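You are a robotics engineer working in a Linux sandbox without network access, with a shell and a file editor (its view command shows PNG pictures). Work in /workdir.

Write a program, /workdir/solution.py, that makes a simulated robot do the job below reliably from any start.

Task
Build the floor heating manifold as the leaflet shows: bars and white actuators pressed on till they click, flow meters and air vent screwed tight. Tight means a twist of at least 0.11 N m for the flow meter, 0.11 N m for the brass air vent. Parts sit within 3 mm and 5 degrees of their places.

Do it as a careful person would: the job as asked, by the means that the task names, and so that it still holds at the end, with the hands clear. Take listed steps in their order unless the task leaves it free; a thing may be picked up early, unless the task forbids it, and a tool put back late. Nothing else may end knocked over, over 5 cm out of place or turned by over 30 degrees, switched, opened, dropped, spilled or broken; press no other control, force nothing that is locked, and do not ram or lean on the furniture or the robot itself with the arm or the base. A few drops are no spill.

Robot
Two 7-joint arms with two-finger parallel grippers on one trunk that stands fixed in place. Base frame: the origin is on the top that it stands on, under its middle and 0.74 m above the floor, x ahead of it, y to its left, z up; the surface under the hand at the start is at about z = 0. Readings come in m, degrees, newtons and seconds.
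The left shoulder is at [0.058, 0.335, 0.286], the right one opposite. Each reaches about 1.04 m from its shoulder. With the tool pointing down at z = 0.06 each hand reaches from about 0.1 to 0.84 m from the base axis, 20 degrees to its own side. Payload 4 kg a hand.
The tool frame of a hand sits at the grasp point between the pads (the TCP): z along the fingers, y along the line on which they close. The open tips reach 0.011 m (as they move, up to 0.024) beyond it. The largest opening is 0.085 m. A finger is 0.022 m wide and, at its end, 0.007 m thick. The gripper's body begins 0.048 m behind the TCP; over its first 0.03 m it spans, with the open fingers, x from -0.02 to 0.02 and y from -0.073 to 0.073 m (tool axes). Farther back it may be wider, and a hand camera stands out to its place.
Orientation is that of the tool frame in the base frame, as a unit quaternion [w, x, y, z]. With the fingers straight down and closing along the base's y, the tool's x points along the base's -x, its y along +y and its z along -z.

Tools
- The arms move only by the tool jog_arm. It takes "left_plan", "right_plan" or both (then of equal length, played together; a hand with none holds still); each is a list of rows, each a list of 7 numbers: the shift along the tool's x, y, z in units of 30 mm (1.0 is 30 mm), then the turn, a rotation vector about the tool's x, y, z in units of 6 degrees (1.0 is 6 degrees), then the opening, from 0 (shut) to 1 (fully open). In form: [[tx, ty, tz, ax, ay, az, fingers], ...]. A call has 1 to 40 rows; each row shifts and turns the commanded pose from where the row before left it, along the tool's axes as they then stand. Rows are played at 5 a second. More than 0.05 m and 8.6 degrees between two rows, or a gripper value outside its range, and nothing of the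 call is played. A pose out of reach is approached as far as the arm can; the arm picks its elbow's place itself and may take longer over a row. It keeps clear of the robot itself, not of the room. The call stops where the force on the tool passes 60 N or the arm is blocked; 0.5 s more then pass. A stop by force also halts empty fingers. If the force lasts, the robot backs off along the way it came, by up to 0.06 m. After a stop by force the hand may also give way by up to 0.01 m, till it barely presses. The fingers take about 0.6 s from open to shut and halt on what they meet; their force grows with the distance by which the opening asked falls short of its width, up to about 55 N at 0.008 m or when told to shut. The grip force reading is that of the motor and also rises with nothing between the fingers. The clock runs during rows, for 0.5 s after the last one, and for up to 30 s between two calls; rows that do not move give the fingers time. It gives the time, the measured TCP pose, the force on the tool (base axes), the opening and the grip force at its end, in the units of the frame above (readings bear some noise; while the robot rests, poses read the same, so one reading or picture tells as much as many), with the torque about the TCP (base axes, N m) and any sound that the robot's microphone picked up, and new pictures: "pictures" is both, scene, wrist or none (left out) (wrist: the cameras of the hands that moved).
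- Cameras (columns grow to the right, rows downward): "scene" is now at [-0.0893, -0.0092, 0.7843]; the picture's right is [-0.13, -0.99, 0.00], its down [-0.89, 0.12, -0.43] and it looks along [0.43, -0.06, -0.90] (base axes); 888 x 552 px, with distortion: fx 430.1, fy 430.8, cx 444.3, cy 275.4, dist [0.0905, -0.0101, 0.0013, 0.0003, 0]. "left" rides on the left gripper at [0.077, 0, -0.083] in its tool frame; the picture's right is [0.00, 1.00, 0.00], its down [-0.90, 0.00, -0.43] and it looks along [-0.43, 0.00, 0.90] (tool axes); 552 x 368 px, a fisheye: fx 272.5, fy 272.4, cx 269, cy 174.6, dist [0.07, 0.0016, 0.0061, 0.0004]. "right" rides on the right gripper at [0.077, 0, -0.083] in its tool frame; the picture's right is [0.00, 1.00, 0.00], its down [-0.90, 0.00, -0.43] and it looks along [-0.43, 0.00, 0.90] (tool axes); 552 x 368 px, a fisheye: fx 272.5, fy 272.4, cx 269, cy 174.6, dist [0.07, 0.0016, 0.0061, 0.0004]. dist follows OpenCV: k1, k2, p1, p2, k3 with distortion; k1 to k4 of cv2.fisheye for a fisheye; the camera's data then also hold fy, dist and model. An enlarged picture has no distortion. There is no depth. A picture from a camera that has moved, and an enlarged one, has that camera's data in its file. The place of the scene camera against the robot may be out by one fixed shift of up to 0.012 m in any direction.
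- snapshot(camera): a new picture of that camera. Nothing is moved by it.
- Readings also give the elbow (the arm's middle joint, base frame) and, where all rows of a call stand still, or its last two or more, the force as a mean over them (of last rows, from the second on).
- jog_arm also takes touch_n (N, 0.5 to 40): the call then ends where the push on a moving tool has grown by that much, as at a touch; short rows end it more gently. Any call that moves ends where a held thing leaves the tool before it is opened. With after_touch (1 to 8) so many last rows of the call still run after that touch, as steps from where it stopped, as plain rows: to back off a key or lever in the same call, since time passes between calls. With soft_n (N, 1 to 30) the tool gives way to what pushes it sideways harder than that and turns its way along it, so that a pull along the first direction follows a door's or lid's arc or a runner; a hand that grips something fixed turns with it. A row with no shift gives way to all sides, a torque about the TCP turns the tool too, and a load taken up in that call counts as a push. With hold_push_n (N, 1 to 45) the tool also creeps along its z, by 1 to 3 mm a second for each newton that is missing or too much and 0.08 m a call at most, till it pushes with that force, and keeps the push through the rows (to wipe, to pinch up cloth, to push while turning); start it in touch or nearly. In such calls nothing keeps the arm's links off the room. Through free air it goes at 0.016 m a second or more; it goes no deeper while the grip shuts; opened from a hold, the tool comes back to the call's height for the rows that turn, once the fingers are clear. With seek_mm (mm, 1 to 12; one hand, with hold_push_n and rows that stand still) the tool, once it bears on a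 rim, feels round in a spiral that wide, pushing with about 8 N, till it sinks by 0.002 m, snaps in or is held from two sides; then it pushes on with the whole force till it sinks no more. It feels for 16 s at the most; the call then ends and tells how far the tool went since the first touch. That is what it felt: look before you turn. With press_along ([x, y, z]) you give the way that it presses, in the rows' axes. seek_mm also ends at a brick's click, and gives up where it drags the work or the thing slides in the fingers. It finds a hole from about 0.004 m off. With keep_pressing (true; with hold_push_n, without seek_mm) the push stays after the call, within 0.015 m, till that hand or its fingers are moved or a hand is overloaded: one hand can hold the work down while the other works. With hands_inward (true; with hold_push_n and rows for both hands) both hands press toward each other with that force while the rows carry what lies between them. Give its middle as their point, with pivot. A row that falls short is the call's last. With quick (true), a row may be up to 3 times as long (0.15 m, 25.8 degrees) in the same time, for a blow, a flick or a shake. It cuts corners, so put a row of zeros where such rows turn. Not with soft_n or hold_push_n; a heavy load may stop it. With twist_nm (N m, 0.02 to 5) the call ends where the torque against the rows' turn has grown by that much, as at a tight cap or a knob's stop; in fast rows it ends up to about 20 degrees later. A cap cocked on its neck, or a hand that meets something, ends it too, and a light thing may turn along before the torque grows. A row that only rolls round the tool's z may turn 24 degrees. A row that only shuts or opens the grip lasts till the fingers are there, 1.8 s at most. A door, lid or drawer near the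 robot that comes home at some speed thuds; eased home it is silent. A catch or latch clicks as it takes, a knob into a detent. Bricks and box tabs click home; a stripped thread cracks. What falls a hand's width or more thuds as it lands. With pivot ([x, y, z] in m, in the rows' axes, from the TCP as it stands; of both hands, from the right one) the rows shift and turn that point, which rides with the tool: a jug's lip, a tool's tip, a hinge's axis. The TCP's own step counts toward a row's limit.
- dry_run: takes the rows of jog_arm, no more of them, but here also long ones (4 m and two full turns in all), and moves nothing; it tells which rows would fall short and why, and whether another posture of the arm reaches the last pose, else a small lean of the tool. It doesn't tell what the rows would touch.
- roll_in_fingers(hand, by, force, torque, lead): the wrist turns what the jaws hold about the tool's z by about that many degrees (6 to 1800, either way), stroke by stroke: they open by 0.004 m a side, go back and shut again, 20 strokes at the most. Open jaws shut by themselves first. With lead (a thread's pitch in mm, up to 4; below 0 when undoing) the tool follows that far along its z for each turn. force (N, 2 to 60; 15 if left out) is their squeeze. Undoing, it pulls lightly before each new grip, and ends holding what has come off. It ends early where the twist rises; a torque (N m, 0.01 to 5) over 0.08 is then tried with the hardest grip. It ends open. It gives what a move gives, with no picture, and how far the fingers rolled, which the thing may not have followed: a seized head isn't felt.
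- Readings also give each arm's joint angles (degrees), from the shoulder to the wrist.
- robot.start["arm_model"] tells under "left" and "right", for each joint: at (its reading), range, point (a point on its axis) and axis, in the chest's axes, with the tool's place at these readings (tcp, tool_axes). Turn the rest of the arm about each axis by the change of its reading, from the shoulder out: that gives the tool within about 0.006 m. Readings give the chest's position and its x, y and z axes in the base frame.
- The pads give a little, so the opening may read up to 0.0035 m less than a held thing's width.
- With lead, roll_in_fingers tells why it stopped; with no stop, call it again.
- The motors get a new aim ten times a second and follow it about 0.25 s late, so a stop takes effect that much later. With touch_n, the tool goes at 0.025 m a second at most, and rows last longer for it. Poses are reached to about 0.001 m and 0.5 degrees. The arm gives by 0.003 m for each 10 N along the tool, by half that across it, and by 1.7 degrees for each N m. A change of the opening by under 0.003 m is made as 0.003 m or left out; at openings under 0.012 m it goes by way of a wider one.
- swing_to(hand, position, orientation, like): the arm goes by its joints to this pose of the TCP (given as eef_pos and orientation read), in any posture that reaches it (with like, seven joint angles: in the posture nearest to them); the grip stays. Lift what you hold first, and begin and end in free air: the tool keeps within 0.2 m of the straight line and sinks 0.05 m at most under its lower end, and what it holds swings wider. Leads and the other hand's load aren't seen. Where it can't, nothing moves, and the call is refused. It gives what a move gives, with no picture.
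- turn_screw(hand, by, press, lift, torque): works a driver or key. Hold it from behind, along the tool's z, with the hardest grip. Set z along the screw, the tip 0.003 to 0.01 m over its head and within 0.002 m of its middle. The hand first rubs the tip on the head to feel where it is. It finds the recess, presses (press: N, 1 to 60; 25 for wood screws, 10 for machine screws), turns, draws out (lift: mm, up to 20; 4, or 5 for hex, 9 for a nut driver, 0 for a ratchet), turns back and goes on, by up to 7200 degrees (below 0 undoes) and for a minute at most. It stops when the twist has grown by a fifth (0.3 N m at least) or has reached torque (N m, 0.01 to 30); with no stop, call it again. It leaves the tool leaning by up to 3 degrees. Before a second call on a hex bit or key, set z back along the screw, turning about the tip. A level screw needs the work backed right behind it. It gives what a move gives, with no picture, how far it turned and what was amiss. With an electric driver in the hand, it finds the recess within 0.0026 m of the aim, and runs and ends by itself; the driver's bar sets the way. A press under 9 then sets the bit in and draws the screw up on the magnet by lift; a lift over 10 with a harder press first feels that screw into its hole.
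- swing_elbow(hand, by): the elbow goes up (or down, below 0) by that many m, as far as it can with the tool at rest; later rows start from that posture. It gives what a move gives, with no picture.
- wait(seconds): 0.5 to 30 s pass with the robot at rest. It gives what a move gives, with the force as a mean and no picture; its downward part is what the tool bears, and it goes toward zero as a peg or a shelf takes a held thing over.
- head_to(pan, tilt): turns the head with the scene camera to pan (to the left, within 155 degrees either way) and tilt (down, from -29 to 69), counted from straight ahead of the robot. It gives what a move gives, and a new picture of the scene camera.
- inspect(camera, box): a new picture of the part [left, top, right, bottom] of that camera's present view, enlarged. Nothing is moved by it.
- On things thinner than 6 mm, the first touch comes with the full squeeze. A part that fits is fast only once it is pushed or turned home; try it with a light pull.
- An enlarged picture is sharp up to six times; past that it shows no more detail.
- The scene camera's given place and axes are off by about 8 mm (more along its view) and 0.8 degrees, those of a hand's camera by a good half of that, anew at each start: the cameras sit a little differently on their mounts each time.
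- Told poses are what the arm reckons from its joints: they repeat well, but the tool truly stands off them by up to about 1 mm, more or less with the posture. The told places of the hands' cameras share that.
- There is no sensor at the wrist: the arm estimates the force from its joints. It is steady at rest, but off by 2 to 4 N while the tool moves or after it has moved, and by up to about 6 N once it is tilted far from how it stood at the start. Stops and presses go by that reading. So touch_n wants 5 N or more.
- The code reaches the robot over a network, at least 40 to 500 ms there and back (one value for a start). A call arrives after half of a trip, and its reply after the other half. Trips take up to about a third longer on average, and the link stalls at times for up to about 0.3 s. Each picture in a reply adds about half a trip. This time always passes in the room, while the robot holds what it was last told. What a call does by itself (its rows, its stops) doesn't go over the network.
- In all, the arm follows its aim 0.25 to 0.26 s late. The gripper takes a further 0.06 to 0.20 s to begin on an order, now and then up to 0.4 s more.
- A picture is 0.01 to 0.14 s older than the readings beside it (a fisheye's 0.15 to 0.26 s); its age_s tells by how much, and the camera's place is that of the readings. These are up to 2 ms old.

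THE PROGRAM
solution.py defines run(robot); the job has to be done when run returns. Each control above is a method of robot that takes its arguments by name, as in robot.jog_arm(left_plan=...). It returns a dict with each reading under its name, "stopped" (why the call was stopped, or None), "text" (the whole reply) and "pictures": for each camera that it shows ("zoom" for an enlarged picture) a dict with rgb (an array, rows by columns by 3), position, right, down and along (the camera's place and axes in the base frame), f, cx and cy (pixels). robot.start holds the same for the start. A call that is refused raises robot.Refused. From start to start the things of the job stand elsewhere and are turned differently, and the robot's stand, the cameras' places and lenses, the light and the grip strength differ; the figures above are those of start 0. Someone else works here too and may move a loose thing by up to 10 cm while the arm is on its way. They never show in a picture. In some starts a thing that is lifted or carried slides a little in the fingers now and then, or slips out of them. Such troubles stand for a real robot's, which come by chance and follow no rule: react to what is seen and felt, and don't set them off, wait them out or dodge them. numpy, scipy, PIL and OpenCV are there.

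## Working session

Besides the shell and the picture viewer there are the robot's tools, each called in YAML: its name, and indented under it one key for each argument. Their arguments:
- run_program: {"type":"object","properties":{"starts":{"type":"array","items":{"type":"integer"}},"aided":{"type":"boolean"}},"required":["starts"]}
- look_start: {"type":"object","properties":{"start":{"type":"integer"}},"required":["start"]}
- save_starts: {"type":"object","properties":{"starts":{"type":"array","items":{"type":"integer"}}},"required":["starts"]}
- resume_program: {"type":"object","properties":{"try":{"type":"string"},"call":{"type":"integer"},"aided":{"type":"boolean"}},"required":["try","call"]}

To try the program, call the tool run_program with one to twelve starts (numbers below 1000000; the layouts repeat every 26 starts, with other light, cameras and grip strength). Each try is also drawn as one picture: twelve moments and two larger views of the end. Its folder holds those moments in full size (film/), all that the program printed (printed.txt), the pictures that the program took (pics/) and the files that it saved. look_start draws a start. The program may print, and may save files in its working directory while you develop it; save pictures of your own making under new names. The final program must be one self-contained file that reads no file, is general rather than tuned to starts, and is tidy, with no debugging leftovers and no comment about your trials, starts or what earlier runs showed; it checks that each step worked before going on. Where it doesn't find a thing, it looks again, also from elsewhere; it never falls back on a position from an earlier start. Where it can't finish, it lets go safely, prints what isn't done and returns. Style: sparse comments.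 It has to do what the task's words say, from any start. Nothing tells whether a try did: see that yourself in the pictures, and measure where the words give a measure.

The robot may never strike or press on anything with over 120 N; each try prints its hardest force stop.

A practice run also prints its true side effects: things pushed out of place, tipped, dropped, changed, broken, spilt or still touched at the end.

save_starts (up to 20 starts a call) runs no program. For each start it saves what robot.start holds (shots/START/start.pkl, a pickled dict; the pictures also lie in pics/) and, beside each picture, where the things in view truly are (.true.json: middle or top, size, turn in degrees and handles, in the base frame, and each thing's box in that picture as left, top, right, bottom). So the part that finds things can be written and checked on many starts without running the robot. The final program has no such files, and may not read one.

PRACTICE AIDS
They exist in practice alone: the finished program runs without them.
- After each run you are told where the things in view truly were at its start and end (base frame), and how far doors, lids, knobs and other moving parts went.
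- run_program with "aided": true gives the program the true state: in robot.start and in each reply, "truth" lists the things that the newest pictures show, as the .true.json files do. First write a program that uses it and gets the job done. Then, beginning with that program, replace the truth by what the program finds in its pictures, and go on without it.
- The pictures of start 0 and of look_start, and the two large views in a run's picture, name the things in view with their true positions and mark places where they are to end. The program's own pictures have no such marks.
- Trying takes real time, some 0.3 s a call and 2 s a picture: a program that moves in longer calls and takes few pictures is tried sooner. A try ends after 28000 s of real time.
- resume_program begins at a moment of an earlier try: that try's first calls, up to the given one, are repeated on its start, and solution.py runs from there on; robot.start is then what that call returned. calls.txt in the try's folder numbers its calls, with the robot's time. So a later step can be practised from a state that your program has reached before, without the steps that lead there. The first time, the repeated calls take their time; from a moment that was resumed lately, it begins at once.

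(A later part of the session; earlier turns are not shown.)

```bash
cd /workdir; cat dev/p6_robot.py; cat dev/fake.py
```

```text
# ---------------------------------------------------------------- the robot

class Trouble(Exception):
    """A step did not work out; the job may try it again. weight tells for how many tries that counts."""

    weight = 1


class Missing(Trouble):
    weight = 3


class Dropped(Trouble):
    def __init__(self, kind, place):
        super().__init__(f'the {kind.name} slipped out of the fingers')
        self.kind, self.place = kind, place


class Link:
    """Passes calls to the robot, keeps its latest readings, and listens for parts that click home or pop out again."""

    def __init__(self, robot):
        self.robot, self.state, self.clicked, self.clicks = robot, dict(robot.start), False, 0

    def call(self, name, **args):
        try:
            reply = getattr(self.robot, name)(**args)
        except self.robot.Refused as refusal:
            raise Trouble(f'{name} was refused: {refusal}') from None
        self.state.update(reply)
        heard = str(reply.get('heard'))
        self.clicked = 'snap' in heard or self.clicked and 'pop' not in heard
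        self.clicks += ('snap' in heard) - ('pop' in heard)
        return reply


def between(A, B, step, degrees=7):
    """Evenly spaced poses from A (left out) to B."""
    distance, swing = gap(A, B)
    n = int(max(distance / step, swing / degrees)) + 1
    spin = rotvec(A[:3, :3].T @ B[:3, :3])
    return [pose(A[:3, 3] + u * (B[:3, 3] - A[:3, 3]), A[:3, :3] @ rotation(u * spin)) for u in np.arange(1, n + 1) / n]


class Hand:
    """One arm with its gripper and its camera. kind and held tell what it holds and where, in the tool's frame;
    trail lists the places that lead back out of a tight spot."""

    def __init__(self, link, side):
        self.link, self.side, self.sign = link, side, 1 if side == 'left' else -1
        self.arm = Arm(link.state['arm_model'][side], pose(link.state['chest position']))
        self.lens = View(link.state['pictures'][side])
        self.mount, self.correction = inverse(self.T) @ self.lens.T, np.eye(4)
        self.kind, self.held, self.grip, self.from_top = None, None, 0, False
        self.opening, self.home, self.trail = 0.085, None, []

    def reading(self, name):
        return np.array(self.link.state[f'{self.side}_{name}'], float)

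    @property
    def T(self):
        return pose(self.reading('eef_pos'), Rotation.from_quat(np.roll(self.reading('orientation'), -1)).as_matrix())

    @property
    def q(self):
        return self.reading('joint angles')

    @property
    def width(self):
        return float(np.clip(self.reading('grip_width'), 0, 0.085))

    @property
    def ready(self):
        """Whether the part is held as it has to be for fitting."""
        return self.from_top and self.held[2, 2] < -0.85

    def load(self):
        return [(self.kind.solids, self.T @ self.held)] if self.kind else []

    def bodies(self, q=None):
        return [arm_body(self.arm, self.q if q is None else q), hand_body(self.T if q is None else self.arm.fk(q), self.width)]

    def effort(self, Q):
        """The cost of going to these postures, which is higher with a load."""
        return np.abs(Q - self.q).max(1, initial=0) / (80 if self.kind else 300)

    def check_load(self):
        if self.kind and self.opening == 0 and self.width < min(self.grip - 3 * MM, self.kind.top_width - 4 * MM):
            kind, self.kind = self.kind, None
            raise Dropped(kind, apply(self.T @ self.held, kind.middle))

    def play(self, poses, **options):
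        """Leads the tool through the poses, a row for each, and gives the last reply."""
        poses, reply = [self.T, *poses], {}
        steps = [inverse(A) @ B for A, B in zip(poses, poses[1:])]
        rows = [[*(S[:3, 3] / 0.03).round(6).tolist(), *(np.degrees(rotvec(S)) / 6).round(6).tolist(), self.opening / 0.085]
                for S in steps]
        while rows and not reply.get('stopped'):
            reply, rows = self.link.call('jog_arm', **{f'{self.side}_plan': rows[:40]}, **options), rows[40:]
        self.check_load()
        return reply

    def line(self, goal, step=0.02):
        for _ in range(3):
            stopped = self.play(between(self.T, goal, step))['stopped']
            if stopped or gap(self.T, goal)[0] < 1.8 * MM:
                break
        if stopped or gap(self.T, goal)[0] > 5 * MM:
            raise Trouble(f'the {self.side} hand did not get through: {stopped or "out of reach"}')

    def touch(self, goal, force, step=3 * MM):
        """Goes slowly towards the goal, and tells whether it met something on the way."""
        return bool(self.play(between(self.T, goal, step), touch_n=force)['stopped'])

    def hold(self, force, **options):
        """Presses straight down with that force."""
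        rows = [[0] * 6 + [self.opening / 0.085]] * 10
        return self.link.call('jog_arm', **{f'{self.side}_plan': rows}, hold_push_n=force, press_along=(-self.T[2, :3]).tolist(), **options)

    def fingers(self, opening):
        self.opening = float(np.clip(opening, 0, 0.085))
        self.play([self.T])

    def take(self, kind, held, widths, from_top):
        self.fingers(0)
        if not min(widths) - 3 * MM < self.width < max(widths) + 4 * MM:
            raise Trouble(f'the fingers shut to {self.width / MM:.0f} mm on the {kind.name}')
        self.kind, self.held, self.grip, self.from_top = kind, held, self.width, from_top

    def let_go(self, play):
        self.kind = None
        self.fingers(self.width + play)

    def mark(self, by=0):
        self.trail.append(self.T[:3, 3] + by)

    def back_out(self):
        while self.trail:
            self.line(pose(self.trail.pop(), self.T[:3, :3]))

    def swing_to(self, T, q):
        orientation = np.roll(Rotation.from_matrix(T[:3, :3]).as_quat(), 1)
        return self.link.call('swing_to', hand=self.side, position=T[:3, 3].tolist(), orientation=orientation.tolist(), like=q.tolist())

    def relax(self):
        """Makes the measured pose the commanded one, which pressing leaves deeper and aside."""
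        with contextlib.suppress(Trouble):
            self.swing_to(self.T, self.q)

    def swing(self, q, tries=2):
        """Goes to the posture along a straight line of joint angles."""
        for goal in np.linspace(self.q, q, int(np.abs(q - self.q).max() / 70) + 2)[1:]:
            try:
                reply = self.swing_to(self.arm.fk(goal), goal)
            except Trouble:
                if not tries:
                    raise
                self.swing((self.q + goal) / 2, tries - 1)
                self.swing(goal, tries - 1)
                continue
            self.check_load()
            if reply['stopped']:
                raise Trouble(f'the {self.side} arm was stopped: {reply["stopped"]}')

    def creep(self, q):
        """Goes the same way slowly. Rows lead the tool, and a short swing after them sets the elbow right."""
        for goal in np.linspace(self.q, q, int(np.abs(q - self.q).max() / 20) + 2)[1:]:
            rows = len(between(self.T, self.arm.fk(goal), 8 * MM, 4))
            if stopped := self.play(self.arm.chain(np.linspace(self.q, goal, rows + 1)[1:])[2])['stopped']:
                self.fingers(self.opening)
                raise Trouble(f'the {self.side} arm was stopped: {stopped}')
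            self.swing(goal)

    def picture(self, target=None, radius=0):
        """The whole view of the hand's camera, or the part round the target, enlarged; placed by the tool's reading."""
        if target is None:
            picture = self.link.call('snapshot', camera=self.side)['pictures'][self.side]
        else:
            camera = self.T @ self.mount @ self.correction
            ring = frame(target - camera[:3, 3], camera[:3, 1])[:, :2].T * radius
            uv = self.lens.project(target + np.vstack([ring, -ring]), camera)
            side = int(np.clip(np.ptp(uv, axis=0).max(), 60, min(self.lens.shape)))
            corner = np.clip(uv.mean(0) - side / 2, 0, np.array(self.lens.shape[::-1]) - side).astype(int)
            picture = self.link.call('inspect', camera=self.side, box=[*corner.tolist(), *(corner + side).tolist()])['pictures']['zoom']
        return dict(picture, position=self.T[:3, 3] - frame(picture['along'], picture['down']) @ inverse(self.mount)[:3, 3])
# kinematic stand-in for the robot: catches plain errors and planning failures; vision is replaced by the layout's truth
import sys,pickle,json,time
src=''.join(open(f'/workdir/dev/{f}.py').read() for f in 'p1_geom p2_arm p3_shapes p4_vision p5_plan p6_robot p7_job'.split())
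exec(compile(src,'/workdir/solution.py','exec'))
np.set_printoptions(suppress=True,precision=1,linewidth=200)
NAMES={'red manifold bar':RED_BAR,'blue manifold bar':BLUE_BAR,'flow meter':METER,'valve actuator':ACTUATOR,'brass air vent':VENT}

class Refused(Exception): pass
class Fake:
    Refused=Refused;threaded=False
    def __init__(s,i):
        s.start=pickle.load(open(f'/workdir/shots/{i}/start.pkl','rb'));s.st={k:v for k,v in s.start.items() if k!='pictures'}
        s.arm={h:Arm(s.start['arm_model'][h],pose(s.start['chest position'])) for h in('left','right')};s.n=0;s.expect=0;s.deg=0
    def put(s,h,q):
        T=s.arm[h].fk(q);s.st.update({h+'_joint angles':q,h+'_eef_pos':T[:3,3],h+'_orientation':np.roll(Rotation.from_matrix(T[:3,:3]).as_quat(),1)})
    def reply(s,**k): s.n+=1;return {**s.st,'stopped':None,**k}
    def swing_to(s,hand,position,orientation,like):
        s.deg+=np.abs(np.array(like)-s.st[hand+'_joint angles']).max()
        for h in s.job.hands:
            if h.side==hand and h.kind: s.high.append(max(apply(h.arm.fk(q)@h.held,h.kind.middle)[2] for q in np.linspace(h.q,like,5))*1000)
        s.put(hand,np.array(like));return s.reply()
    def head_to(s,pan,tilt): s.st['head pan, tilt']=[pan,tilt];return s.reply()
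    def jog_arm(s,left_plan=None,right_plan=None,**o):
        h='left' if left_plan else 'right';rows=left_plan or right_plan;a=s.arm[h];q=np.array([s.st[h+'_joint angles']],float);T=a.fk(q[0]);stop=None
        if s.threaded: s.threaded=False;return s.reply()
        s.threaded=o.get('hold_push_n')==8
        for r in rows:
            assert np.linalg.norm(r[:3])*.03<=.05 and np.linalg.norm(r[3:6])*6<=8.6 and 0<=r[6]<=1,r
            T=T@pose(np.array(r[:3])*.03,rotation(np.radians(np.array(r[3:6])*6)));q,ok=a.track(q,T)
            if a.room(q)[0]<0: print('      JOINT LIMIT',h,q.round());stop='limit';break
        s.put(h,q[0]);s.st[h+'_wrist_force']=[0,0,0];g=rows[-1][6]*.085
        if g>0 or s.expect: s.st[h+'_grip_width']=g or s.expect;s.expect=0
        return s.reply(heard='snap' if o.get('hold_push_n') else None,stopped=stop)
    def roll_in_fingers(s,**k): return s.reply(**{'fingers rolled':abs(k['by']),'stopped':'torque asked for'})
def layout(i):
    F,th,e=pickle.load(open(f'/workdir/tmp/lay{i}.pkl','rb'));L=[]
    for t in th:
        k=NAMES.get(t['name'])
        if k:
            T=turned(EZ,t['yaw']+180*(k in(VENT,ACTUATOR)))@k.rests[(0 if t['tilt']>40 else -1)]
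            m=apply(T,k.middle if k.spins else [-.005,0,.001]);T=pose([*(t['centre']-m)[:2],0])@T;L.append(Thing(k,T,1,True))
    t=([t for t in th if 'leaf' in t['name']]+[dict(centre=[.58,e-.625,0],yaw=-90)])[0];lf=pose([*t['centre'][:2],0],turn(EZ,t['yaw']+90))@pose([-.0965,0,0])
    B=[T for n,T in F if n=='board'][0];d=[];w=[]
    for n,T in F:
        k=[k for k in PARTS if k.name==n]
        if k:
            m=apply(T,k[0].middle);x=min((t.middle-m for t in L if t.kind is k[0]),key=np.linalg.norm)
            if np.linalg.norm(x)<.03: d.append(x);w.append(1/(.01+np.linalg.norm(m-B[:3,3])**2))
    return e,pose((B[:3,3]+np.average(d,0,w))*[1,1,0]),lf,L
class Dry(Job):
    def view(s,*a): return None
    def survey_room(s,v): s.edge,s.board,s.leaflet,s.loose=s.lay
    def set_up(s):
        s.edge=s.lay[0]
        for hand in s.hands: hand.line(shifted(hand.T,max(0,.41-hand.T[2,3])*EZ))
        for hand in s.hands: s.park(hand)
        s.link.call('head_to',pan=0,tilt=62);s.survey_room(0)
        for hand in s.hands:
            for heading in (0,90,180,270): s.go_and_see(apply(s.board,BOARD.middle),.33,[hand],20,heading)
    def find(s,kind):
        ts=[t for t in s.loose if t.kind is kind]
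        if not ts: raise KeyError
        t=max(ts,key=lambda t:t.score+RANDOM.random());s.go_and_see(t.middle,.2+kind.size);return t
    def check_held(s,*a): pass
    def approach(s,hand,thing,grasp,vias):
        for via in vias: hand.line(shifted(thing.T@grasp,via));hand.mark()
    def refit_board(s,*a): return s.board
    def look_over(s,*a): pass
    def on_seat(s,*a): return None
    def height(s,*a): return 0
_take=Hand.take
def take(s,kind,held,width,top):
    s.link.robot.expect=width[0];_take(s,kind,held,width,top)
    print(f'    {s.side} takes {kind.name} at',s.T[:3,3]*1000,'tilt %.0f'%angle(s.T[:3,2],-EZ),'held',held[:3,3]*1000,'%.0f'%angle(held[:3,2],-EZ),s.q.round())
Hand.take=take
_travel=Bench.travel
def travel(s,hand,ways):
    try:
        r=s.link.robot;n=len(r.high);q=hand.q;T=hand.T;k=_travel(s,hand,ways)
        if r.high[n:] and max(r.high[n:])>195: print('   HIGH',sys._getframe(1).f_code.co_name,hand.kind.name,hand.side,np.array(r.high[n:]).round(),T[:3,3]*1000,q.round(),'->',hand.T[:3,3]*1000,hand.q.round())
        return k
    except Trouble:
        m=s.mover(hand);print('   PROBLEM travel from',sys._getframe(1).f_code.co_name,hand.side,'n',len(ways),'q',hand.q.round(),'gap',m.arm_gaps(np.array([hand.q])).min(0)*1000,m.tool_gaps(hand.T[None]).min(0)*1000,'other',s.other(hand).T[:3,3]*1000,s.other(hand).T[:3,2],s.other(hand).q.round(),[(q.round(),m.gap(np.array([q]))*1000) for _,_,q in ways[:2]]);raise
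Bench.travel=travel
_fr=Mover.first_route;JOB=[]
def fr(m,q,ways,*a,**k):
    r=_fr(m,q,ways,*a,**k)
    if r and sys._getframe(1).f_code.co_name=='travel' and JOB and JOB[0].board is not None:
        Q=np.vstack([np.linspace(a,b,12) for a,b in zip([q,*r[1]],r[1])]);T=m.arm.chain(Q)[2];B=JOB[0].manifold()
        g=min(hand_gap(T,m.width,B).min(),clearance(carried(T,m.load),0,B).min() if len(m.load) else 1)
        g0=m.tool_gaps(T[:1]).min(),m.arm_gaps(Q[:1]).min()
        if len(m.load): GAPS.append(g*1000)
        if g<(.016 if len(m.load) else .011): print('   NEAR',sys._getframe(3).f_code.co_name,'load',len(m.load),'manifold gap %.1f'%(g*1000),'start gaps tool %.1f arm %.1f'%(g0[0]*1000,g0[1]*1000),T[0,:3,3]*1000)
    return r
Mover.first_route=fr;GAPS=[]
if __name__=='__main__':
  for i in map(int,sys.argv[1:]):
    t0=time.time();r=Fake(i);job=Dry(r);job.lay=layout(i);r.job=job;r.high=[];JOB[:]=[job];GAPS.clear();print('layout',i,'edge %.2f'%job.lay[0])
    if not job.persist('PROBLEM setup',job.set_up,3): continue
    for kind,seat_ in STEPS:
        try:
            if not job.persist('PROBLEM '+kind.name,job.build,3): print('FAILED');job.fitted.append((kind,seat_))
        except KeyError: print('    missing',kind.name);job.fitted.append((kind,seat_))
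    print('  calls',r.n,'swing s %.0f'%(r.deg/22),'time %.0f'%(time.time()-t0),'carry n',len(r.high),np.percentile(r.high,[10,50,90,100]).round(),'least gaps',np.sort(GAPS)[:3])
```

```bash
cd /workdir; cat dev/p5_plan.py
```

```text
# ---------------------------------------------------------------- planning

TABLE = [Box(NONE, (-1500, 1500), (-1500, 1500), (-100, 0))], np.eye(4)
CLUTTER = TABLE[0], pose(0.045 * EZ)
LEAFLET_HULL = [Box(NONE, (-6, 30), (-216, 216), (0, 303), LEAN), Box(NONE, (60, 200), (-216, 216), (0, 110)),
                Box(NONE, (115, 175), (-216, 216), (0, 240))]
LINK, SHARE, GIRTH = np.array([(1, u, 60 + 10 * (u > 0.9)) for u in np.linspace(0.15, 1, 9)]
                              + [(2, u, 52 + 6 * (u > 0.9)) for u in np.linspace(0.15, 1, 8)]
                              + [(3, u, 44) for u in (0.35, 0.7, 1)]).T
LINK = LINK.astype(int)
TRANSIT, TIGHT, LOWEST_ELBOW = 15 * MM, 1.5 * MM, 0.45


def carried(poses, points):
    return points @ poses[:, :3, :3].transpose(0, 2, 1) + poses[:, None, :3, 3]


def clearances(points, radii, bodies, cap=0.03):
    """For each body and each set of spheres, the least distance between them, up to cap."""
    flat, radii = points.reshape(-1, 3), np.broadcast_to(radii, points.shape[:2]).ravel()
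    least, slack = np.full((len(bodies), len(points)), cap), cap + radii.max(initial=0)
    for row, (solids, T) in zip(least, bodies):
        centres, sizes = apply(T, [s.T[:3, 3] for s in solids]), np.array([[s.size] for s in solids]) + slack
        near = np.arange(len(flat))
        for k, (lo, hi) in enumerate(zip((centres - sizes).min(0), (centres + sizes).max(0))):
            near = near[(flat[near, k] > lo) & (flat[near, k] < hi)]
        X = flat[near]
        for solid, centre, size in zip(solids, centres, sizes) if len(near) else ():
            close = ((X - centre) ** 2 @ np.ones(3)) < size ** 2
            if close.any():
                k = near[close]
                np.minimum.at(row, k // points.shape[1], solid.distance(apply(inverse(T @ solid.T), X[close])) - radii[k])
    return least


def clearance(points, radii, bodies, cap=0.03):
    return clearances(points, radii, bodies, cap).min(0, initial=cap)


def from_segment(points, a, b):
    d = (b - a)[:, None]
    u = np.clip(((points - a[:, None]) * d).sum(2) / (d * d).sum(2), 0, 1)
    return np.linalg.norm(points - a[:, None] - u[..., None] * d, axis=2)


@functools.lru_cache(None)
def hand_points(width_mm):
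    solids = hand_solids(width_mm)
    bulk, fingers = skin(solids[:6], 19 * MM), skin(solids[6:], 11.5 * MM)
    return np.vstack([bulk, fingers]), np.repeat([4 * MM, 0], [len(bulk), len(fingers)])


def hand_body(T, width):
    return hand_solids(round(width / MM)), T


def foot_body(arm):
    return [Round(ROBOT, 46.5, (0, 170), arm.shoulder * [1, 1, 0] / MM)], np.eye(4)


def arm_body(arm, q):
    J = arm.joints(np.array([q]))[0][0]
    return [*foot_body(arm)[0], *map(limb, [J[0] + 0.2 * EZ, *J[1:]], J[1:], (52, 62, 54, 45))], np.eye(4)


def hand_gap(poses, width, bodies, cap=0.03):
    points, radii = hand_points(round(width / MM))
    return clearance(carried(np.array(poses).reshape(-1, 4, 4), points), radii, bodies, cap)


def shifted(poses, by):
    poses = np.array(poses)
    poses[..., :3, 3] += by
    return poses


class Mover:
    """Finds postures and routes for one arm among obstacles; load holds points of the carried thing in the tool's frame."""

    def __init__(self, arm, bodies, width, load=np.zeros((0, 3))):
        self.arm, self.bodies, self.width, self.load = arm, list(bodies), width, load

    def tool_gaps(self, poses):
        """The gaps round the hand and its load, which may sit askew, on a journey above whatever may lie on the table."""
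        shapes = [hand_points(round(self.width / MM)), (self.load, 8 * MM)]
        return np.vstack([clearances(carried(poses, points), radii, [*self.bodies, CLUTTER]) for points, radii in shapes if len(points)])

    def arm_gaps(self, Q):
        J, T = self.arm.joints(Q)
        spheres = J[:, LINK] + SHARE[:, None] * (J[:, LINK + 1] - J[:, LINK])
        tool = carried(T, np.vstack([hand_points(round(self.width / MM))[0][::7], self.load[::5]]))
        own = [from_segment(tool, J[:, 0], J[:, 1]) - 0.055, from_segment(tool, J[:, 1], J[:, 2]) - 0.065,
               from_segment(spheres[:, LINK > 1], J[:, 0], J[:, 1]) - 0.115, J[:, 2, 2:] - LOWEST_ELBOW]
        return np.vstack([clearances(spheres, GIRTH * MM, [*self.bodies, CLUTTER]), *(gaps.min(1) for gaps in own)])

    def gaps(self, Q):
        """A row for each obstacle to the arm, the hand or the load, and a column for each posture."""
        return np.vstack([self.arm_gaps(Q), self.tool_gaps(self.arm.chain(Q)[2])])

    def follow(self, Q, poses):
        """Where the arm ends when the tool is led through these poses, and whether it gets there freely."""
        Q, fine = Q.copy(), np.ones(len(Q), bool)
        for goals in poses:
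            if fine.any():
                Q[fine], reached = self.arm.track(Q[fine], goals[fine])
                reached &= (self.arm.room(Q[fine], [2, 2, 2, 2, 7, 2, 7]) > 0.5) & (Q[fine, 3] > 22)
                fine[fine] = reached & (self.arm_gaps(Q[fine]).min(0) > 8 * MM)
        return Q, fine

    def ways_in(self, goals, costs, vias=None, roll=0, most=60):
        """Postures from which the tool can go to a goal by way of goal + each of its vias, and roll there:
        the goal's index, the posture at the first via and its cost."""
        goals, costs = np.array(goals).reshape(-1, 4, 4), np.array(costs, float)
        stations = np.zeros((1, len(goals), 3))
        if vias is not None:
            corners = np.concatenate([np.broadcast_to(vias, (len(goals), *np.shape(vias)[-2:])).transpose(1, 0, 2), stations])
            stations = np.array([a + u * (b - a) for a, b in zip(corners, corners[1:]) for u in (0, 0.4, 0.75)] + [corners[-1]])
        path = np.array([shifted(goals, station) for station in stations])
        fine = self.tool_gaps(path[0]).min(0) > TRANSIT
        for poses in path[:0:-1]:
            fine[fine] = hand_gap(poses[fine], self.width, [*self.bodies, TABLE]) > TIGHT
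        found = [np.zeros(0, int)], [np.zeros((0, 7))], [np.zeros(0)]
        order = np.flatnonzero(fine)[np.argsort(costs[fine])]
        for batch in np.split(order, range(most, len(order), most)) if len(order) else ():
            index, Q, cost = self.arm.postures(goals[batch])
            index = batch[index]
            start, fine = self.follow(Q, path[::-2, index])
            fine &= self.follow(Q, [goals[index] @ turned(EZ, a) for a in range(30, roll + 1, 30)])[1]
            if fine.any():
                fine[fine] = self.arm_gaps(start[fine]).min(0) > TRANSIT
            for pile, part in zip(found, (index, start, costs[index] + cost + (np.abs(start - Q).max(1, initial=0) / 50) ** 2)):
                pile.append(part[fine])
            if len(set(np.concatenate(found[0]))) > most / 4:
                break
        return tuple(np.concatenate(pile) for pile in found)

    def clear(self, a, b, least):
        J = self.arm.joints(np.linspace(a, b, 7))[1]
        path = carried(J, np.array([[0.1, 0, -0.1], [0, 0, 0.02], [0, 0, -0.3], *self.load[::40]]))
        n = int(np.linalg.norm(np.diff(path, axis=0), axis=2).sum(0).max() / 0.015) + int(np.abs(b - a).max() / 10) + 2
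        Q = np.linspace(a, b, n)
        return (self.gaps(Q[::4]) > least).all() and (self.gaps(Q) > least).all()

    def margins(self, a, b):
        """The gaps to keep between two postures; one that is already close to an obstacle may stay that close to this one."""
        return np.minimum(0.8 * TRANSIT, self.gaps(np.array([a, b])).min(1, keepdims=True) - 1.5 * MM)

    def level(self, a, b, height, straight):
        """Waypoints from a to b that keep the hand and its load no higher than these ends, or that height, call for."""
        Q = np.linspace(a, b, int(np.abs(b - a).max() / 28) + 2)
        T = self.arm.chain(Q)[2]
        if straight:
            T[:, :3, 3] = np.linspace(T[0, :3, 3], T[-1, :3, 3], len(T))
        low = carried(T, np.vstack([hand_points(round(self.width / MM))[0], self.load]))[..., 2].min(1)
        lift = np.maximum(np.linspace(low[0], low[-1], len(T)), height) - low
        Q, reached = self.arm.track(Q, shifted(T, lift[:, None] * EZ), 12)
        reached[[0, -1]] &= lift[[0, -1]] > 5 * MM
        return [*Q[reached & (self.arm.room(Q) > 2.5)], b]

    def route(self, a, b, height):
        """Free joint-space waypoints from a to b at that height, or None."""
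        least = self.margins(a, b)
        for path in (self.level(a, b, height, straight) for straight in (True, False)) if height or len(self.load) else [[b]]:
            if all(self.clear(p, q, least) for p, q in zip([a, *path], path)):
                return path
        return None

    def detour(self, a, b):
        """Waypoints from a to b by two random trees of paths that grow till they meet, or None."""
        least, trees = self.margins(a, b), ([[a]], [[b]])
        lo, hi = np.maximum(np.minimum(a, b) - 50, self.arm.lo + 5), np.minimum(np.maximum(a, b) + 50, self.arm.hi - 5)

        def nearest(tree, q):
            return min(tree, key=lambda path: np.abs(path[-1] - q) @ [4, 4, 3, 3, 2, 2, 1])

        for k, aim in enumerate(RANDOM.uniform(lo, hi, (400, 7))):
            path = nearest(trees[k % 2], aim)
            q = path[-1] + (aim - path[-1]) * min(1, 35 / np.abs(aim - path[-1]).max())
            if self.clear(path[-1], q, least):
                trees[k % 2].append([*path, q])
                rest = nearest(trees[1 - k % 2], q)
                if self.clear(q, rest[-1], least):
                    return [*path, q, *rest[::-1]][::-1 if k % 2 else 1][1:]
        return None

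    def first_route(self, q, ways, chance=0, detours=2):
        """The goal's index and the waypoints for the best of the ranked ways in that a route leads to, or None.
        A load is carried as low as it can be."""
        tries = itertools.product(ways[:8] + ways[8::max(1, len(ways) // 8)], (0, 0.07, 0.105, 0.15, 0.21, 0.32))
        dread = 20 if len(self.load) else 0.1
        for (_, index, goal), height in sorted(tries, key=lambda pair: pair[0][0] + dread * pair[1] + chance * RANDOM.random()):
            if route := self.route(q, goal, height):
                return index, route
        for _, index, goal in ways[:detours]:
            if route := self.detour(q, goal):
                return index, route
        return None


def fitting_grasps(kind, spins):
    """Tool poses in the part's frame from which it can be pressed or screwed on, with their costs."""
    if kind.spins:
        reach = tips(kind.top_width)
        return [(pose(EZ * (z * MM + reach), frame(-EZ, y)), (z - 28) / 3) for z in (28, 31, 34) for y in spins]
    return [(pose([x * MM, 0, 8 * MM], frame(-EZ, y)), abs(x + 4) / 25)
            for x in (-4, -16, 12, -24, 20, -32, 28) for y in (EY, -EY)]


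def round_ways(T, reach, cheap):
    """Directions across the axis of a round part at T, within reach (degrees) of the steepest if it lies flat, with costs."""
    down, flat = -unit(T[2, :3] * [1, 1, 0] + 1e-6 * EX), np.linalg.norm(T[2, :2])
    return [(turn(EZ, roll) @ down, (flat * roll / cheap) ** 2) for roll in range(-180, 180, 12) if flat * abs(roll) <= reach]


def side_grasps(kind, T, spots):
    """Tool poses in the frame of a part that lies at T, across its long axis at these spots, with their costs."""
    if kind.spins:
        axis, depths, ways = EZ, ((13, 0), (10, 0.1), (7.5, 0.4), (5, 1.5)), round_ways(T, 37, 20)
    else:
        axis, depths, ways = EX, ((11, 0), (8, 0.5), (5, 1.5)), [(way, 0) for way in (EY, -EY, EZ, -EZ) if T[2, :3] @ way < -0.5]
    grasps = []
    for (way, a), pitch, flip, (b, spot), (depth, c) in itertools.product(ways, range(-45, 46, 15), (1, -1), enumerate(spots), depths):
        z = way * np.cos(np.radians(pitch)) + axis * np.sin(np.radians(pitch))
        G = pose(axis * spot * MM + (depth * MM - tips(kind.width)) * z, frame(z, flip * np.cross(way, axis)))
        end_on = max(0, abs(G[2, :3] @ [-0.6, 0, 0.8]) - 0.7) / 0.2
        grasps.append((G, a + 0.4 * b + c + (pitch / 28) ** 2 + kind.spins * (0.4 * (G[2, 0] > 0) + end_on ** 2)))
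    return grasps


def nips(kind, T):
    """Tool poses at all headings in the frame of a round part that lies at T, with their costs, grouped by the width between
    the fingers. A part that lies slantwise between them may turn as they shut."""
    middle, level, found = apply(T, kind.middle), T[:3, 2] * [1, 1, 0], {}
    points = apply(T, skin(kind.solids, 2 * MM)) - middle
    for heading, pitch, aside in itertools.product(range(0, 360, 10), (0, -6, 6, -13, 13, -22, 22, -33, 33, -45, 45), range(-9, 10, 3)):
        R = frame(-EZ, turn(EZ, heading) @ (level + 0.02 * EY)) @ turn(EY, pitch)
        across = points[np.abs(points @ R[:, 0] - aside * MM) < 11 * MM] @ R[:, 1]
        width, slant = np.ptp(across) // (3 * MM) * 3 * MM, level @ level * np.sin(np.radians(2 * heading)) ** 2
        for depth, cost in ((11, 0), (7.5, 0.3), (4.5, 1)):
            G = pose(middle + R @ [aside * MM, (across.min() + across.max()) / 2, depth * MM - tips(width)], R)
            found.setdefault(width, []).append((inverse(T) @ G, cost + 3 * slant + (pitch / 30) ** 2 + abs(aside) / 6))
    return [(grasps, width) for width, grasps in found.items()]


def roomy_grasps(kind, T, grasps, width, bodies):
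    """Those grasps of the part at T that leave the fingers room: tool pose, width, opening and cost."""
    poses, costs, best = T @ np.array([G for G, _ in grasps]), np.array([cost for _, cost in grasps]), {}
    keep = (poses[:, 2, 2] < -0.55) & (hand_gap(poses, width, [TABLE]) > 2.2 * MM)
    keep[keep] = clearance(carried(poses[keep], hand_points(round(width / MM))[0][::11]), 0, bodies, TIGHT) >= TIGHT
    if not kind.spins:
        keep &= hand_gap(poses, width + 4 * MM, [(kind.solids, T)]) > 1.2 * MM
    poses, costs = poses[keep], costs[keep]
    shut = hand_gap(poses, width, bodies, 7 * MM)
    poses, costs, shut = (values[shut > TIGHT] for values in (poses, costs, shut))
    for play, extra in ((20, 0), (12, 0.3), (7, 1.2)):
        opening = width + play * MM
        gaps = np.minimum(hand_gap(poses, opening, bodies, 7 * MM), shut)
        for G, gap_, cost in zip(poses, gaps, costs + extra + 5 * (1 - gaps / (7 * MM)) ** 2):
            key = tuple(np.round(G[:3, :3], 2).ravel()), 0 if kind.spins else round((inverse(T) @ G)[0, 3], 2)
            if gap_ > TIGHT and cost < best.get(key, [np.inf])[-1]:
                best[key] = G, width, opening, cost
    return sorted(best.values(), key=lambda choice: choice[-1])


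def handy_grasps(kind, T, bodies):
    """Grasps from which the part can be fitted, at once or after a handover."""
    if T[2, 2] > 0.75:
        grasps = fitting_grasps(kind, [turn(EZ, a) @ EY for a in range(0, 360, 30)])
        return roomy_grasps(kind, T, grasps, kind.top_width, bodies)
    found = []
    for G, width, opening, cost in roomy_grasps(kind, T, side_grasps(kind, T, (12, 8) if kind.spins else (-25, 25)), kind.width, bodies)[:36]:
        found += [(G, width, opening, cost + extra) for _, extra in takings(kind, inverse(G) @ T)[:1]]
    return found


def spare_grasps(kind, T, bodies):
    """Grasps that only serve to lay the part in a better place."""
    if kind.spins:
        ways = [*nips(kind, T), (side_grasps(kind, T, (24, 12)), kind.width), (side_grasps(kind, T, [38]), kind.top_width)]
    else:
        ways = [(side_grasps(kind, T, (-25, 25, -70, 75)), kind.width)]
    found = [(*choice, cost + 5) for grasps, width in ways for *choice, cost in roomy_grasps(kind, T, grasps, width, bodies)]
    return sorted(found, key=lambda choice: choice[-1])[:150]


def slides(kind, T, bodies):
    """The best few shifts that bring the part at T freely to a roomier place, with their costs; lengthwise is best."""
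    axis, lengths, found = T[:3, 2 * kind.spins], np.arange(0, 0.3, 0.015), []
    for way in (turn(EZ, yaw) @ EX for yaw in range(0, 360, 10)):
        shifts = lengths[:, None] * way
        gaps = clearance(apply(T, kind.skin) + 4 * MM * EZ + shifts[:, None], 0, bodies)
        middles = apply(T, kind.middle) + shifts
        costs = lengths / 0.1 - clearance(middles[:, None], kind.width / 2, bodies, 0.05) / 0.01
        costs += (np.cross(axis, way)[2] / 0.4) ** 2 + (((middles[:, :2] - [0.28, 0]) / [0.15, 0.45]) ** 2).sum(1)
        costs[(np.minimum.accumulate(gaps) < min(gaps[0], 0) - 2 * MM) | (lengths < 0.04)] = np.inf
        found.append((shifts[costs.argmin()], costs.min()))
    return sorted((item for item in found if item[1] < np.inf), key=lambda item: item[1])[:6]


def pushes(kind, T, bodies):
    """Ways to make these slides with shut fingers: the tool's pose behind the part, its shift from there, and the cost."""
    points, middle, found = apply(T, kind.skin), apply(T, kind.middle), []
    for (shift, cost), (R, lean, _) in itertools.product(slides(kind, T, bodies), tool_leans()):
        way = unit(shift)
        G = pose(middle + way * (((points - middle) @ way).min() - 0.025) - tips(0) * R[:, 2], R)
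        G = shifted(G, (points[:, 2].min() - apply(G, hand_points(0)[0])[:, 2].min()) * EZ)
        found += [(shifted(G, z * MM * EZ), shift + 0.02 * way, cost + (lean / 30) ** 2 + z / 10) for z in (4, 15)]
    starts = np.array([G for G, _, _ in found]).reshape(-1, 4, 4)
    gaps = np.minimum(*(hand_gap(shifted(starts, -back * starts[:, :3, 2]), 0, [(kind.solids, T)]) for back in (0, 0.03)))
    return list(itertools.compress(found, gaps > 4 * MM))


def takings(kind, held):
    """Fitting grasps (in the giver's tool frame) that the other hand can take of a part held at that pose, with costs."""
    across = held[1, :3]
    found = []
    for G, cost in fitting_grasps(kind, [across, -across]):
        B = held @ G
        coming = shifted([B] * 4, -B[:3, 2] * np.array([[0], [0.012], [0.03], [0.06]]))
        leaving = shifted([B] * 4, EZ * np.array([[0], [0.012], [0.03], [0.06]]))
        giver = hand_body(np.eye(4), kind.width)
        room = min(hand_gap(coming, kind.top_width + 16 * MM, [giver]).min(), hand_gap(B, kind.top_width, [giver])[0],
                   hand_gap(leaving, kind.top_width, [hand_body(np.eye(4), kind.width + 14 * MM)]).min())
        if room > 2.5 * MM:
            found.append((B, cost + 3 * (1 - min(room / (8 * MM if kind.spins else 16 * MM), 1)) ** 2))
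    return sorted(found, key=lambda item: item[1])


def layings(kind, held, width):
    """Tool poses that lay the held part on the table at the origin, as near to a resting pose as they can, with costs."""
    found = []
    for tilt in range(-45, 46, 3):
        G = pose(R=frame(-EZ, EY)) @ turned(EY, tilt)
        up = (G @ held)[2, :3]
        off = min(abs(angle(up, EZ) - angle(rest[2, :3], EZ)) if kind.spins else angle(up, rest[2, :3]) for rest in kind.rests)
        part, fingers = apply(G @ held, kind.skin)[:, 2].min(), apply(G, hand_points(round(width / MM))[0])[:, 2].min() - 3 * MM
        place = -apply(G @ held, kind.middle) * [1, 1, 0] - min(part, fingers) * EZ
        found.append((shifted(G, place), off / 6 + (tilt / 35) ** 2 + max(0, part - fingers) / (3 * MM)))
    return sorted(found, key=lambda item: item[1])[:8:3]


def meetings(B, towards, places):
    """Poses of the giver's tool for a handover to a tool at B (in its frame), with costs; towards is the taker's side."""
    own = pose(R=frame(EZ + B[:3, 2], EZ - B[:3, 2]))
    found = []
    for (place, cost), heading, lean in itertools.product(places, (0, -25, 25), (0, -15, 15)):
        R = turn(EZ, heading) @ turn(EX, lean) @ frame(-EZ, towards * EY)
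        found.append((pose(place, R) @ inverse(own), cost + (heading / 50) ** 2 + (lean / 30) ** 2))
    return found


def tool_leans():
    """Attitudes of the tool that point down, more or less, with their leans and headings (degrees)."""
    leans = [(0, 0), *itertools.product((20, 38), range(0, 360, 60))]
    return [(turn(turn(EZ, side) @ EY, lean) @ turn(EZ, heading) @ frame(-EZ, -EY), lean, heading)
            for lean, side in leans for heading in range(0, 360, 45)]


def viewpoints(target, mount, distance):
    """Tool poses that aim the hand's camera at the target, with the lean of its view and its heading (degrees)."""
    return [(pose(target - distance * R[:, 2] - R @ turn(EY, 12) @ mount, R @ turn(EY, 12)), lean, heading)
            for R, lean, heading in tool_leans()]
```

```bash
cd /workdir; ls -t tmp/*.py | head -8; for f in $(ls -t tmp/*.py | head -2); do echo "## $f"; cat $f; done; cat dev/replay.py; cat tmp/ed.py; cat dev/hook.py | head -120
```

```text
tmp/t_stock.py
tmp/probe5.py
tmp/probe4.py
tmp/t_sink.py
tmp/probe3.py
tmp/t_vh4.py
tmp/t_vh3.py
tmp/t_vh2.py
## tmp/t_stock.py
exec(open('/workdir/tmp/t_ups.py').read().split("\nif __name__")[0])
R=[]
for f in sorted(glob.glob('/workdir/runs/0[34][023]_*/rec.pkl'))[int(sys.argv[1])::2]:
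    run_=f.split('/')[-2]
    if run_[:3] not in ('030','032','043'): continue
    rec,V=load(run_);last=-1
    for n,o in V.items():
        if o['fitted']<2 or o['by'] in('check_held','approach','hand_over','on_seat'): continue
        if o['side'] and np.linalg.norm((o['T'][:3,3]+o['T'][:3,2]*o['T'][2,3]/-o['T'][2,2]-o['board'][:3,3])[:2])>.2: continue
        j,v=restore(rec,o);v.T=j.board@inverse(j.refit_board(v))@v.T
        for k,(kind,seat_) in enumerate(STEPS):
            others=[j.manifold()[0],*(b for i,b in enumerate(j.manifold()[1:]) if i!=k)]
            s,sh=rate(v,kind,j.board@seat_,others)
            if sh>.35: R.append((kind.name,k<o['fitted'],o['side'] is None,s,sh,v.pixel(j.board[:3,3])*1000,angle(v.eye-(j.board@seat_)[:3,3],EZ),run_,n))
    del rec,V
pickle.dump(R,open(f'/workdir/tmp/stock{sys.argv[1]}.pkl','wb'))
## tmp/probe5.py

def run(robot):
    import json
    rec = pickle.load(open('/workdir/runs/032_start1037/rec.pkl', 'rb'))[0]
    st = dict(rec[0][2]); st['pictures'] = {c: {**p, 'rgb': cv2.imdecode(p['rgb'], 1)} for c, p in st['pictures'].items()}
    now = robot.start
    class R:
        start, Refused = st, robot.Refused
        def __getattr__(s, n): return getattr(robot, n)
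    job = Job(R()); job.link.state.update(now)
    h = job.hands[0]; h.opening = 0
    def show(name):
        r = job.link.call('snapshot', camera='scene')
        _print(name, h.T[:3, 3] * 1000, 'z', h.T[:3, 2].round(2).tolist(), 'x', h.T[:3, 0].round(2).tolist(), h.reading('wrist_force'), h.width, h.q, job.link.state.get('heard'))
        for t in r['truth']:
            if 'actu' in t['name']: _print('    ', t['centre'], 'tilt', t['tilt'], t['foot_top_z'], 'in tool', apply(inverse(h.T), np.array(t['centre'])) * 1000)
    show('start')
    job.link.call('inspect', camera='left', box=[130, 80, 410, 360])
    f = '/workdir/runs/044_start1062/pics/527_zoom.json' if now['time_s'] < 1500 else '/workdir/runs/044_start1059/pics/716_zoom.json'
    d = json.load(open(f)); cam = pose(d['position'], frame(np.array(d['along']), np.array(d['down'])))
    goal = cam @ inverse(h.mount); _print('goal', goal[:3, 3] * 1000, goal[:3, 2].round(2).tolist(), goal[:3, 0].round(2).tolist())
# usage: exec(open('dev/replay.py').read()); R=Replay('runs/013_start2', upto); run(R)
import os; os.environ['OPENBLAS_NUM_THREADS']='1'
import sys,pickle,json,time,glob
for _f in 'p1_geom p2_arm p3_shapes p4_vision p5_plan p6_robot p7_job hook'.split(): exec(compile(open(f'/workdir/dev/{_f}.py').read(),f'/workdir/dev/{_f}.py','exec'))
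exec('def draw'+open('/workdir/dev/lib.py').read().split('def draw')[1])
class Stop(BaseException): pass
class Refused(Exception): pass
def unpack(r):
    r=dict(r)
    if r.get('pictures'): r['pictures']={c:{**p,'rgb':cv2.imdecode(p['rgb'],1)} for c,p in r['pictures'].items()}
    return r
class Replay:
    Refused=Refused;replay=True
    def __init__(s,run,upto=10**9):
        s.rec=pickle.load(open(glob.glob(f'/workdir/runs/{run}*')[0]+'/rec.pkl','rb'));s.rec=s.rec[0] if isinstance(s.rec,tuple) else s.rec;s.start=unpack(s.rec[0][2]);s.n=0;s.upto=min(upto,len(s.rec)-1)
    def __getattr__(s,name):
        def f(**k):
            s.n+=1
            if s.n>s.upto: raise Stop
            n,a,r=s.rec[s.n]
            if n!=name: print('DIVERGED',s.n,n,name);raise Stop
            if isinstance(r,str): raise Refused(r)
            return unpack(r)
        return f
VIEWS=[]
_vi=View.__init__
def _vinit(s,p,*a,**k): _vi(s,p,*a,**k);s.picture=p['rgb'];s.n=len(_REC)-1;VIEWS.append(s);del VIEWS[:-12]
View.__init__=_vinit
_ji=Bench.__init__
def _jinit(s,r): _JOB[:]=[s];_ji(s,r)
Bench.__init__=_jinit
def replay(run_,upto=10**9):
    try: run(Replay(run_,upto))
    except Stop: pass
    return _JOB[0]
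def sub(f,a,b,n=1):
    f='/workdir/dev/'+f+('' if f.endswith('.py') else '.py');s=open(f).read();assert s.count(a)>=1,(f,a);s=s.replace(a,b) if n==0 else s.replace(a,b,n);open(f,'w').write(s)
def between(f,a,b,new):
    "replace from the start of a up to (not including) b"
    f='/workdir/dev/'+f+('' if f.endswith('.py') else '.py');s=open(f).read();i=s.index(a);j=s.index(b,i) if b else len(s);open(f,'w').write(s[:i]+new+s[j:])


# ---- dev hook
import pickle, time, traceback, os, sys
np.set_printoptions(suppress=True, precision=1, linewidth=220)
_NAMES = {'red manifold bar': RED_BAR, 'blue manifold bar': BLUE_BAR, 'flow meter': METER, 'valve actuator': ACTUATOR, 'brass air vent': VENT}
_REC, _TRUTH, _JOB = [], [[]], []
def _pack(r):
    r = dict(r)
    if r.get('pictures'):
        r['pictures'] = {c: {**p, 'rgb': cv2.imencode('.png', np.asarray(p['rgb']), [cv2.IMWRITE_PNG_COMPRESSION, 1])[1]} for c, p in r['pictures'].items()}
    return r
class _Spy:
    def __init__(s, robot):
        s.robot, s.start, s.Refused = robot, robot.start, robot.Refused
        _REC.append(('start', {}, _pack(robot.start)))
    def __getattr__(s, name):
        def f(**k):
            try: r = getattr(s.robot, name)(**k)
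            except s.Refused as e:
                _REC.append((name, k, str(e))); print(f'      [{len(_REC)-1}] refused', name, str(e)[:100]); raise
            _REC.append((name, k, _pack(r)))
            if r.get('pictures') and 'truth' in r: _TRUTH[0] = r['truth']
            odd = [l[:170] for l in r.get('text', '').split('\n') if l.startswith(('stopped', 'heard', 'fingers rolled')) or 'leant' in l or 'out of reach' in l or 'left the' in l]
            if odd: print(f'      [{len(_REC)-1}]', name, *odd)
            return r
        return f
def _err(kind, T):
    m = apply(T, kind.middle if kind.spins else [-.005, 0, .001])
    c = [t for t in _TRUTH[0] if _NAMES.get(t['name']) is kind]
    if not c: return ''
    t = min(c, key=lambda t: np.linalg.norm(t['centre'] - m))
    return f"err {(m - t['centre']) * 1000} tilt {angle(T[:3, 2], EZ):.1f}/{t['tilt']}"
def _wrap(cls, name, after):
    f = getattr(cls, name)
    def g(self, *a, **k):
        t = time.process_time()
        try: r = f(self, *a, **k)
        except Trouble as e:
            print(f'  [{len(_REC)-1}] {name} FAILED {e}'); raise
        text = after(self, r, *a, **k)
        if text is not None: print(f"  [{len(_REC)-1}] {self.link.state.get('time_s', 0):.0f}s cpu {time.process_time()-t:.1f} {name} {text}")
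        return r
    setattr(cls, name, g)
def _held(h): return f'{h.side} w {h.width*1000:.1f} p {h.held[:3,3]*1000} axis {np.degrees(h.held[:3,2] if h.kind.spins else h.held[:3,0])}' if h.kind else 'empty'
_wrap(Bench, 'observe', lambda s, r, v: ''.join(f"\n        {t.kind.name} {t.score:.2f} {'close' if t.close else ''} {t.middle*1000} {_err(t.kind, t.T)}" for t in s.loose if v.pixel(np.array([.3,0,0])) > 1.5*MM and v.eye[2] > .7 or np.linalg.norm(t.middle[:2] - v.at_height(np.array(v.shape[::-1])/2, 0)[:2]) < .15))
_wrap(Bench, 'locate', lambda s, r, v, k, *a: f'{k.name} {r[:3,3]*1000} score {rate(v, k, r)[0]:.2f} edge {s.edge}')
_wrap(Bench, 'calibrate', lambda s, r, h, d: f'{h.side} {h.correction[:3,3]*1000} {np.degrees(rotvec(h.correction))*10}/10 board {s.board[:3,3]*1000} {np.degrees(rotvec(s.board))[2]:.2f}')
_wrap(Bench, 'set_up', lambda s, r: f'scene {s.scene_correction[:3,3]*1000} {np.degrees(rotvec(s.scene_correction))}')
_wrap(Bench, 'travel', lambda s, r, h, w: f'{h.side} {h.T[:3,3]*1000} z {h.T[:3,2]*10} q {h.q.round()} cost {w[0][0]:.2f} n {len(w)}' if os.path.exists('/workdir/dev/verbose') else None)
_wrap(Job, 'approach', lambda s, r, h, t, g, v: f'{t.kind.name} {_err(t.kind, t.T)} F {h.reading("wrist_force")}')
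_wrap(Job, 'grip', lambda s, r, *a: _held(r))
_wrap(Job, 'check_held', lambda s, r, h, more=(): f'{_held(h)} score {rate(r, h.kind, h.T @ h.held)[0]:.2f} {_err(h.kind, h.T @ h.held)}')
_wrap(Job, 'hand_over', lambda s, r, h: r and f'{_held(r)} at {r.T[:3,3]*1000}')
_wrap(Job, 'put_down', lambda s, r, h: f'{h.T[:3,3]*1000}')
_wrap(Job, 'refit_board', lambda s, r, *a: f'{(r[:3,3]-s.board[:3,3])*1000}')
_wrap(Job, 'set_on', lambda s, r, h, seat: f'{h.side} over seat {((h.T @ h.held)[:3,3]-r[:3,3])*1000} F {h.reading("wrist_force")} q {h.q.round()}')
_wrap(Job, 'press', lambda s, r, h: f'{r} z {(h.T @ h.held if h.kind else h.T)[2,3]*1000:.1f} F {h.reading("wrist_force")}')
_wrap(Job, 'start_thread', lambda s, r, h, t: f'{(h.T[:3,3]-t[:3,3])*1000} q {h.q.round()}')
_wrap(Job, 'tighten', lambda s, r, h, k: f'{h.T[:3,3]*1000} q {h.q.round()}')
_wrap(Job, 'on_seat', lambda s, r, kind, seat: 'NONE' if r is None else f'score {r.score:.2f} lift {(r.T - s.board @ seat)[2,3]*1000:.1f} {_err(kind, r.T)}')
_wrap(Job, 'build', lambda s, r: f'======== {s.fitted[-1][0].name} DONE rolled {s.rolled}')
_OUT, _view = [], Bench.view
def _noted(s, hand=None, target=None, radius=0):
    v = _view(s, hand, target, radius); r = _REC[-1][2]
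    _OUT.append(dict(n=len(_REC)-1, by=sys._getframe(1).f_code.co_name, side=hand and hand.side, pic=list(r['pictures'].values())[0], T=v.T.copy(), truth=r.get('truth'), board=s.board, leaflet=s.leaflet, fitted=len(s.fitted), pan=s.link.state['head pan, tilt'][0],
       hands={h.side: dict(T=h.T, q=h.q, width=h.width, kind=h.kind and h.kind.name, held=h.held, mount=h.mount, correction=h.correction) for h in s.hands}))
    return v
Bench.view = _noted
_run, _print, _LOG = run, print, []
def run(robot):
    global print
    t = time.time()
    if type(robot).__name__ != 'Replay':
        def print(*a):
            line = ' '.join(map(str, a)); _LOG.append(line)
            if not line.startswith(' '): _print(f'[{len(_REC)-1}]', line)
    try: _run(_Spy(robot))
    except Exception:
        print(traceback.format_exc())
    finally:
        print(f'calls {len(_REC)-1} cpu {time.process_time():.0f} wall {time.time()-t:.0f}')
        if type(robot).__name__ != 'Replay':
            open('log.txt', 'w').write('\n'.join(_LOG)); pickle.dump((_REC, _OUT), open('rec.pkl', 'wb'))
_wrap(Bench, 'examine', lambda s, r, kind, p, *a: f'{kind.name} at {p*1000} ' + ('NONE' if r is None else f'score {r.score:.2f} {(r.middle - s.board[:3,3])*1000} {_err(kind, r.T)}'))
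_wrap(Job, 'shove', lambda s, r, t, b: f'{t.kind.name} to {t.middle*1000}')
_travel0, _STUCK = Bench.travel, []
def _travel1(s, hand, ways):
    try: return _travel0(s, hand, ways)
    except Trouble as e:
        if 'no way' in str(e):
            m = s.mover(hand)
            print('   STUCK from', sys._getframe(1).f_code.co_name, hand.side, 'ways', len(ways), 'q', hand.q.round(), 'gap', m.arm_gaps(np.array([hand.q])).min(0)*1000, m.tool_gaps(hand.T[None]).min(0)*1000)
            _STUCK.append(dict(n=len(_REC)-1, by=sys._getframe(1).f_code.co_name, side=hand.side, ways=ways, board=s.board, leaflet=s.leaflet, edge=s.edge, fitted=len(s.fitted), loose=[(t.kind.name, t.T) for t in s.loose],
               state={k: v for k, v in s.link.state.items() if k != 'pictures'}, hands={h.side: dict(kind=h.kind and h.kind.name, held=h.held, home=h.home, opening=h.opening) for h in s.hands}))
            if type(s.link.robot.robot).__name__ != 'Replay': pickle.dump((_REC[0][2], _STUCK), open('stuck.pkl', 'wb'))
        raise
Bench.travel = _travel1
_wrap(Bench, 'confirm', lambda s, r, t, h: f'{t.kind.name} {t.score:.2f} at {t.middle*1000} ' + ('NONE' if r is None else f'-> {r.score:.2f}'))
_swing0 = Hand.swing
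def _swing1(h, q, tries=2):
    if sys._getframe(1).f_code.co_name == 'creep':
        d = np.abs(q - h.q).max(); g = gap(h.T, h.arm.fk(q))
        if d > 12 or g[0] > .004: print(f'      [{len(_REC)-1}] creep off by {d:.0f} deg {g[0]*1000:.0f} mm {g[1]:.0f} deg q {h.q.round()}')
    return _swing0(h, q, tries)
Hand.swing = _swing1
_wrap(Job, 'lift_out', lambda s, r, h, t: f'{_held(h)} at {h.T[:3,3]*1000} F {h.reading("wrist_force")}')
```

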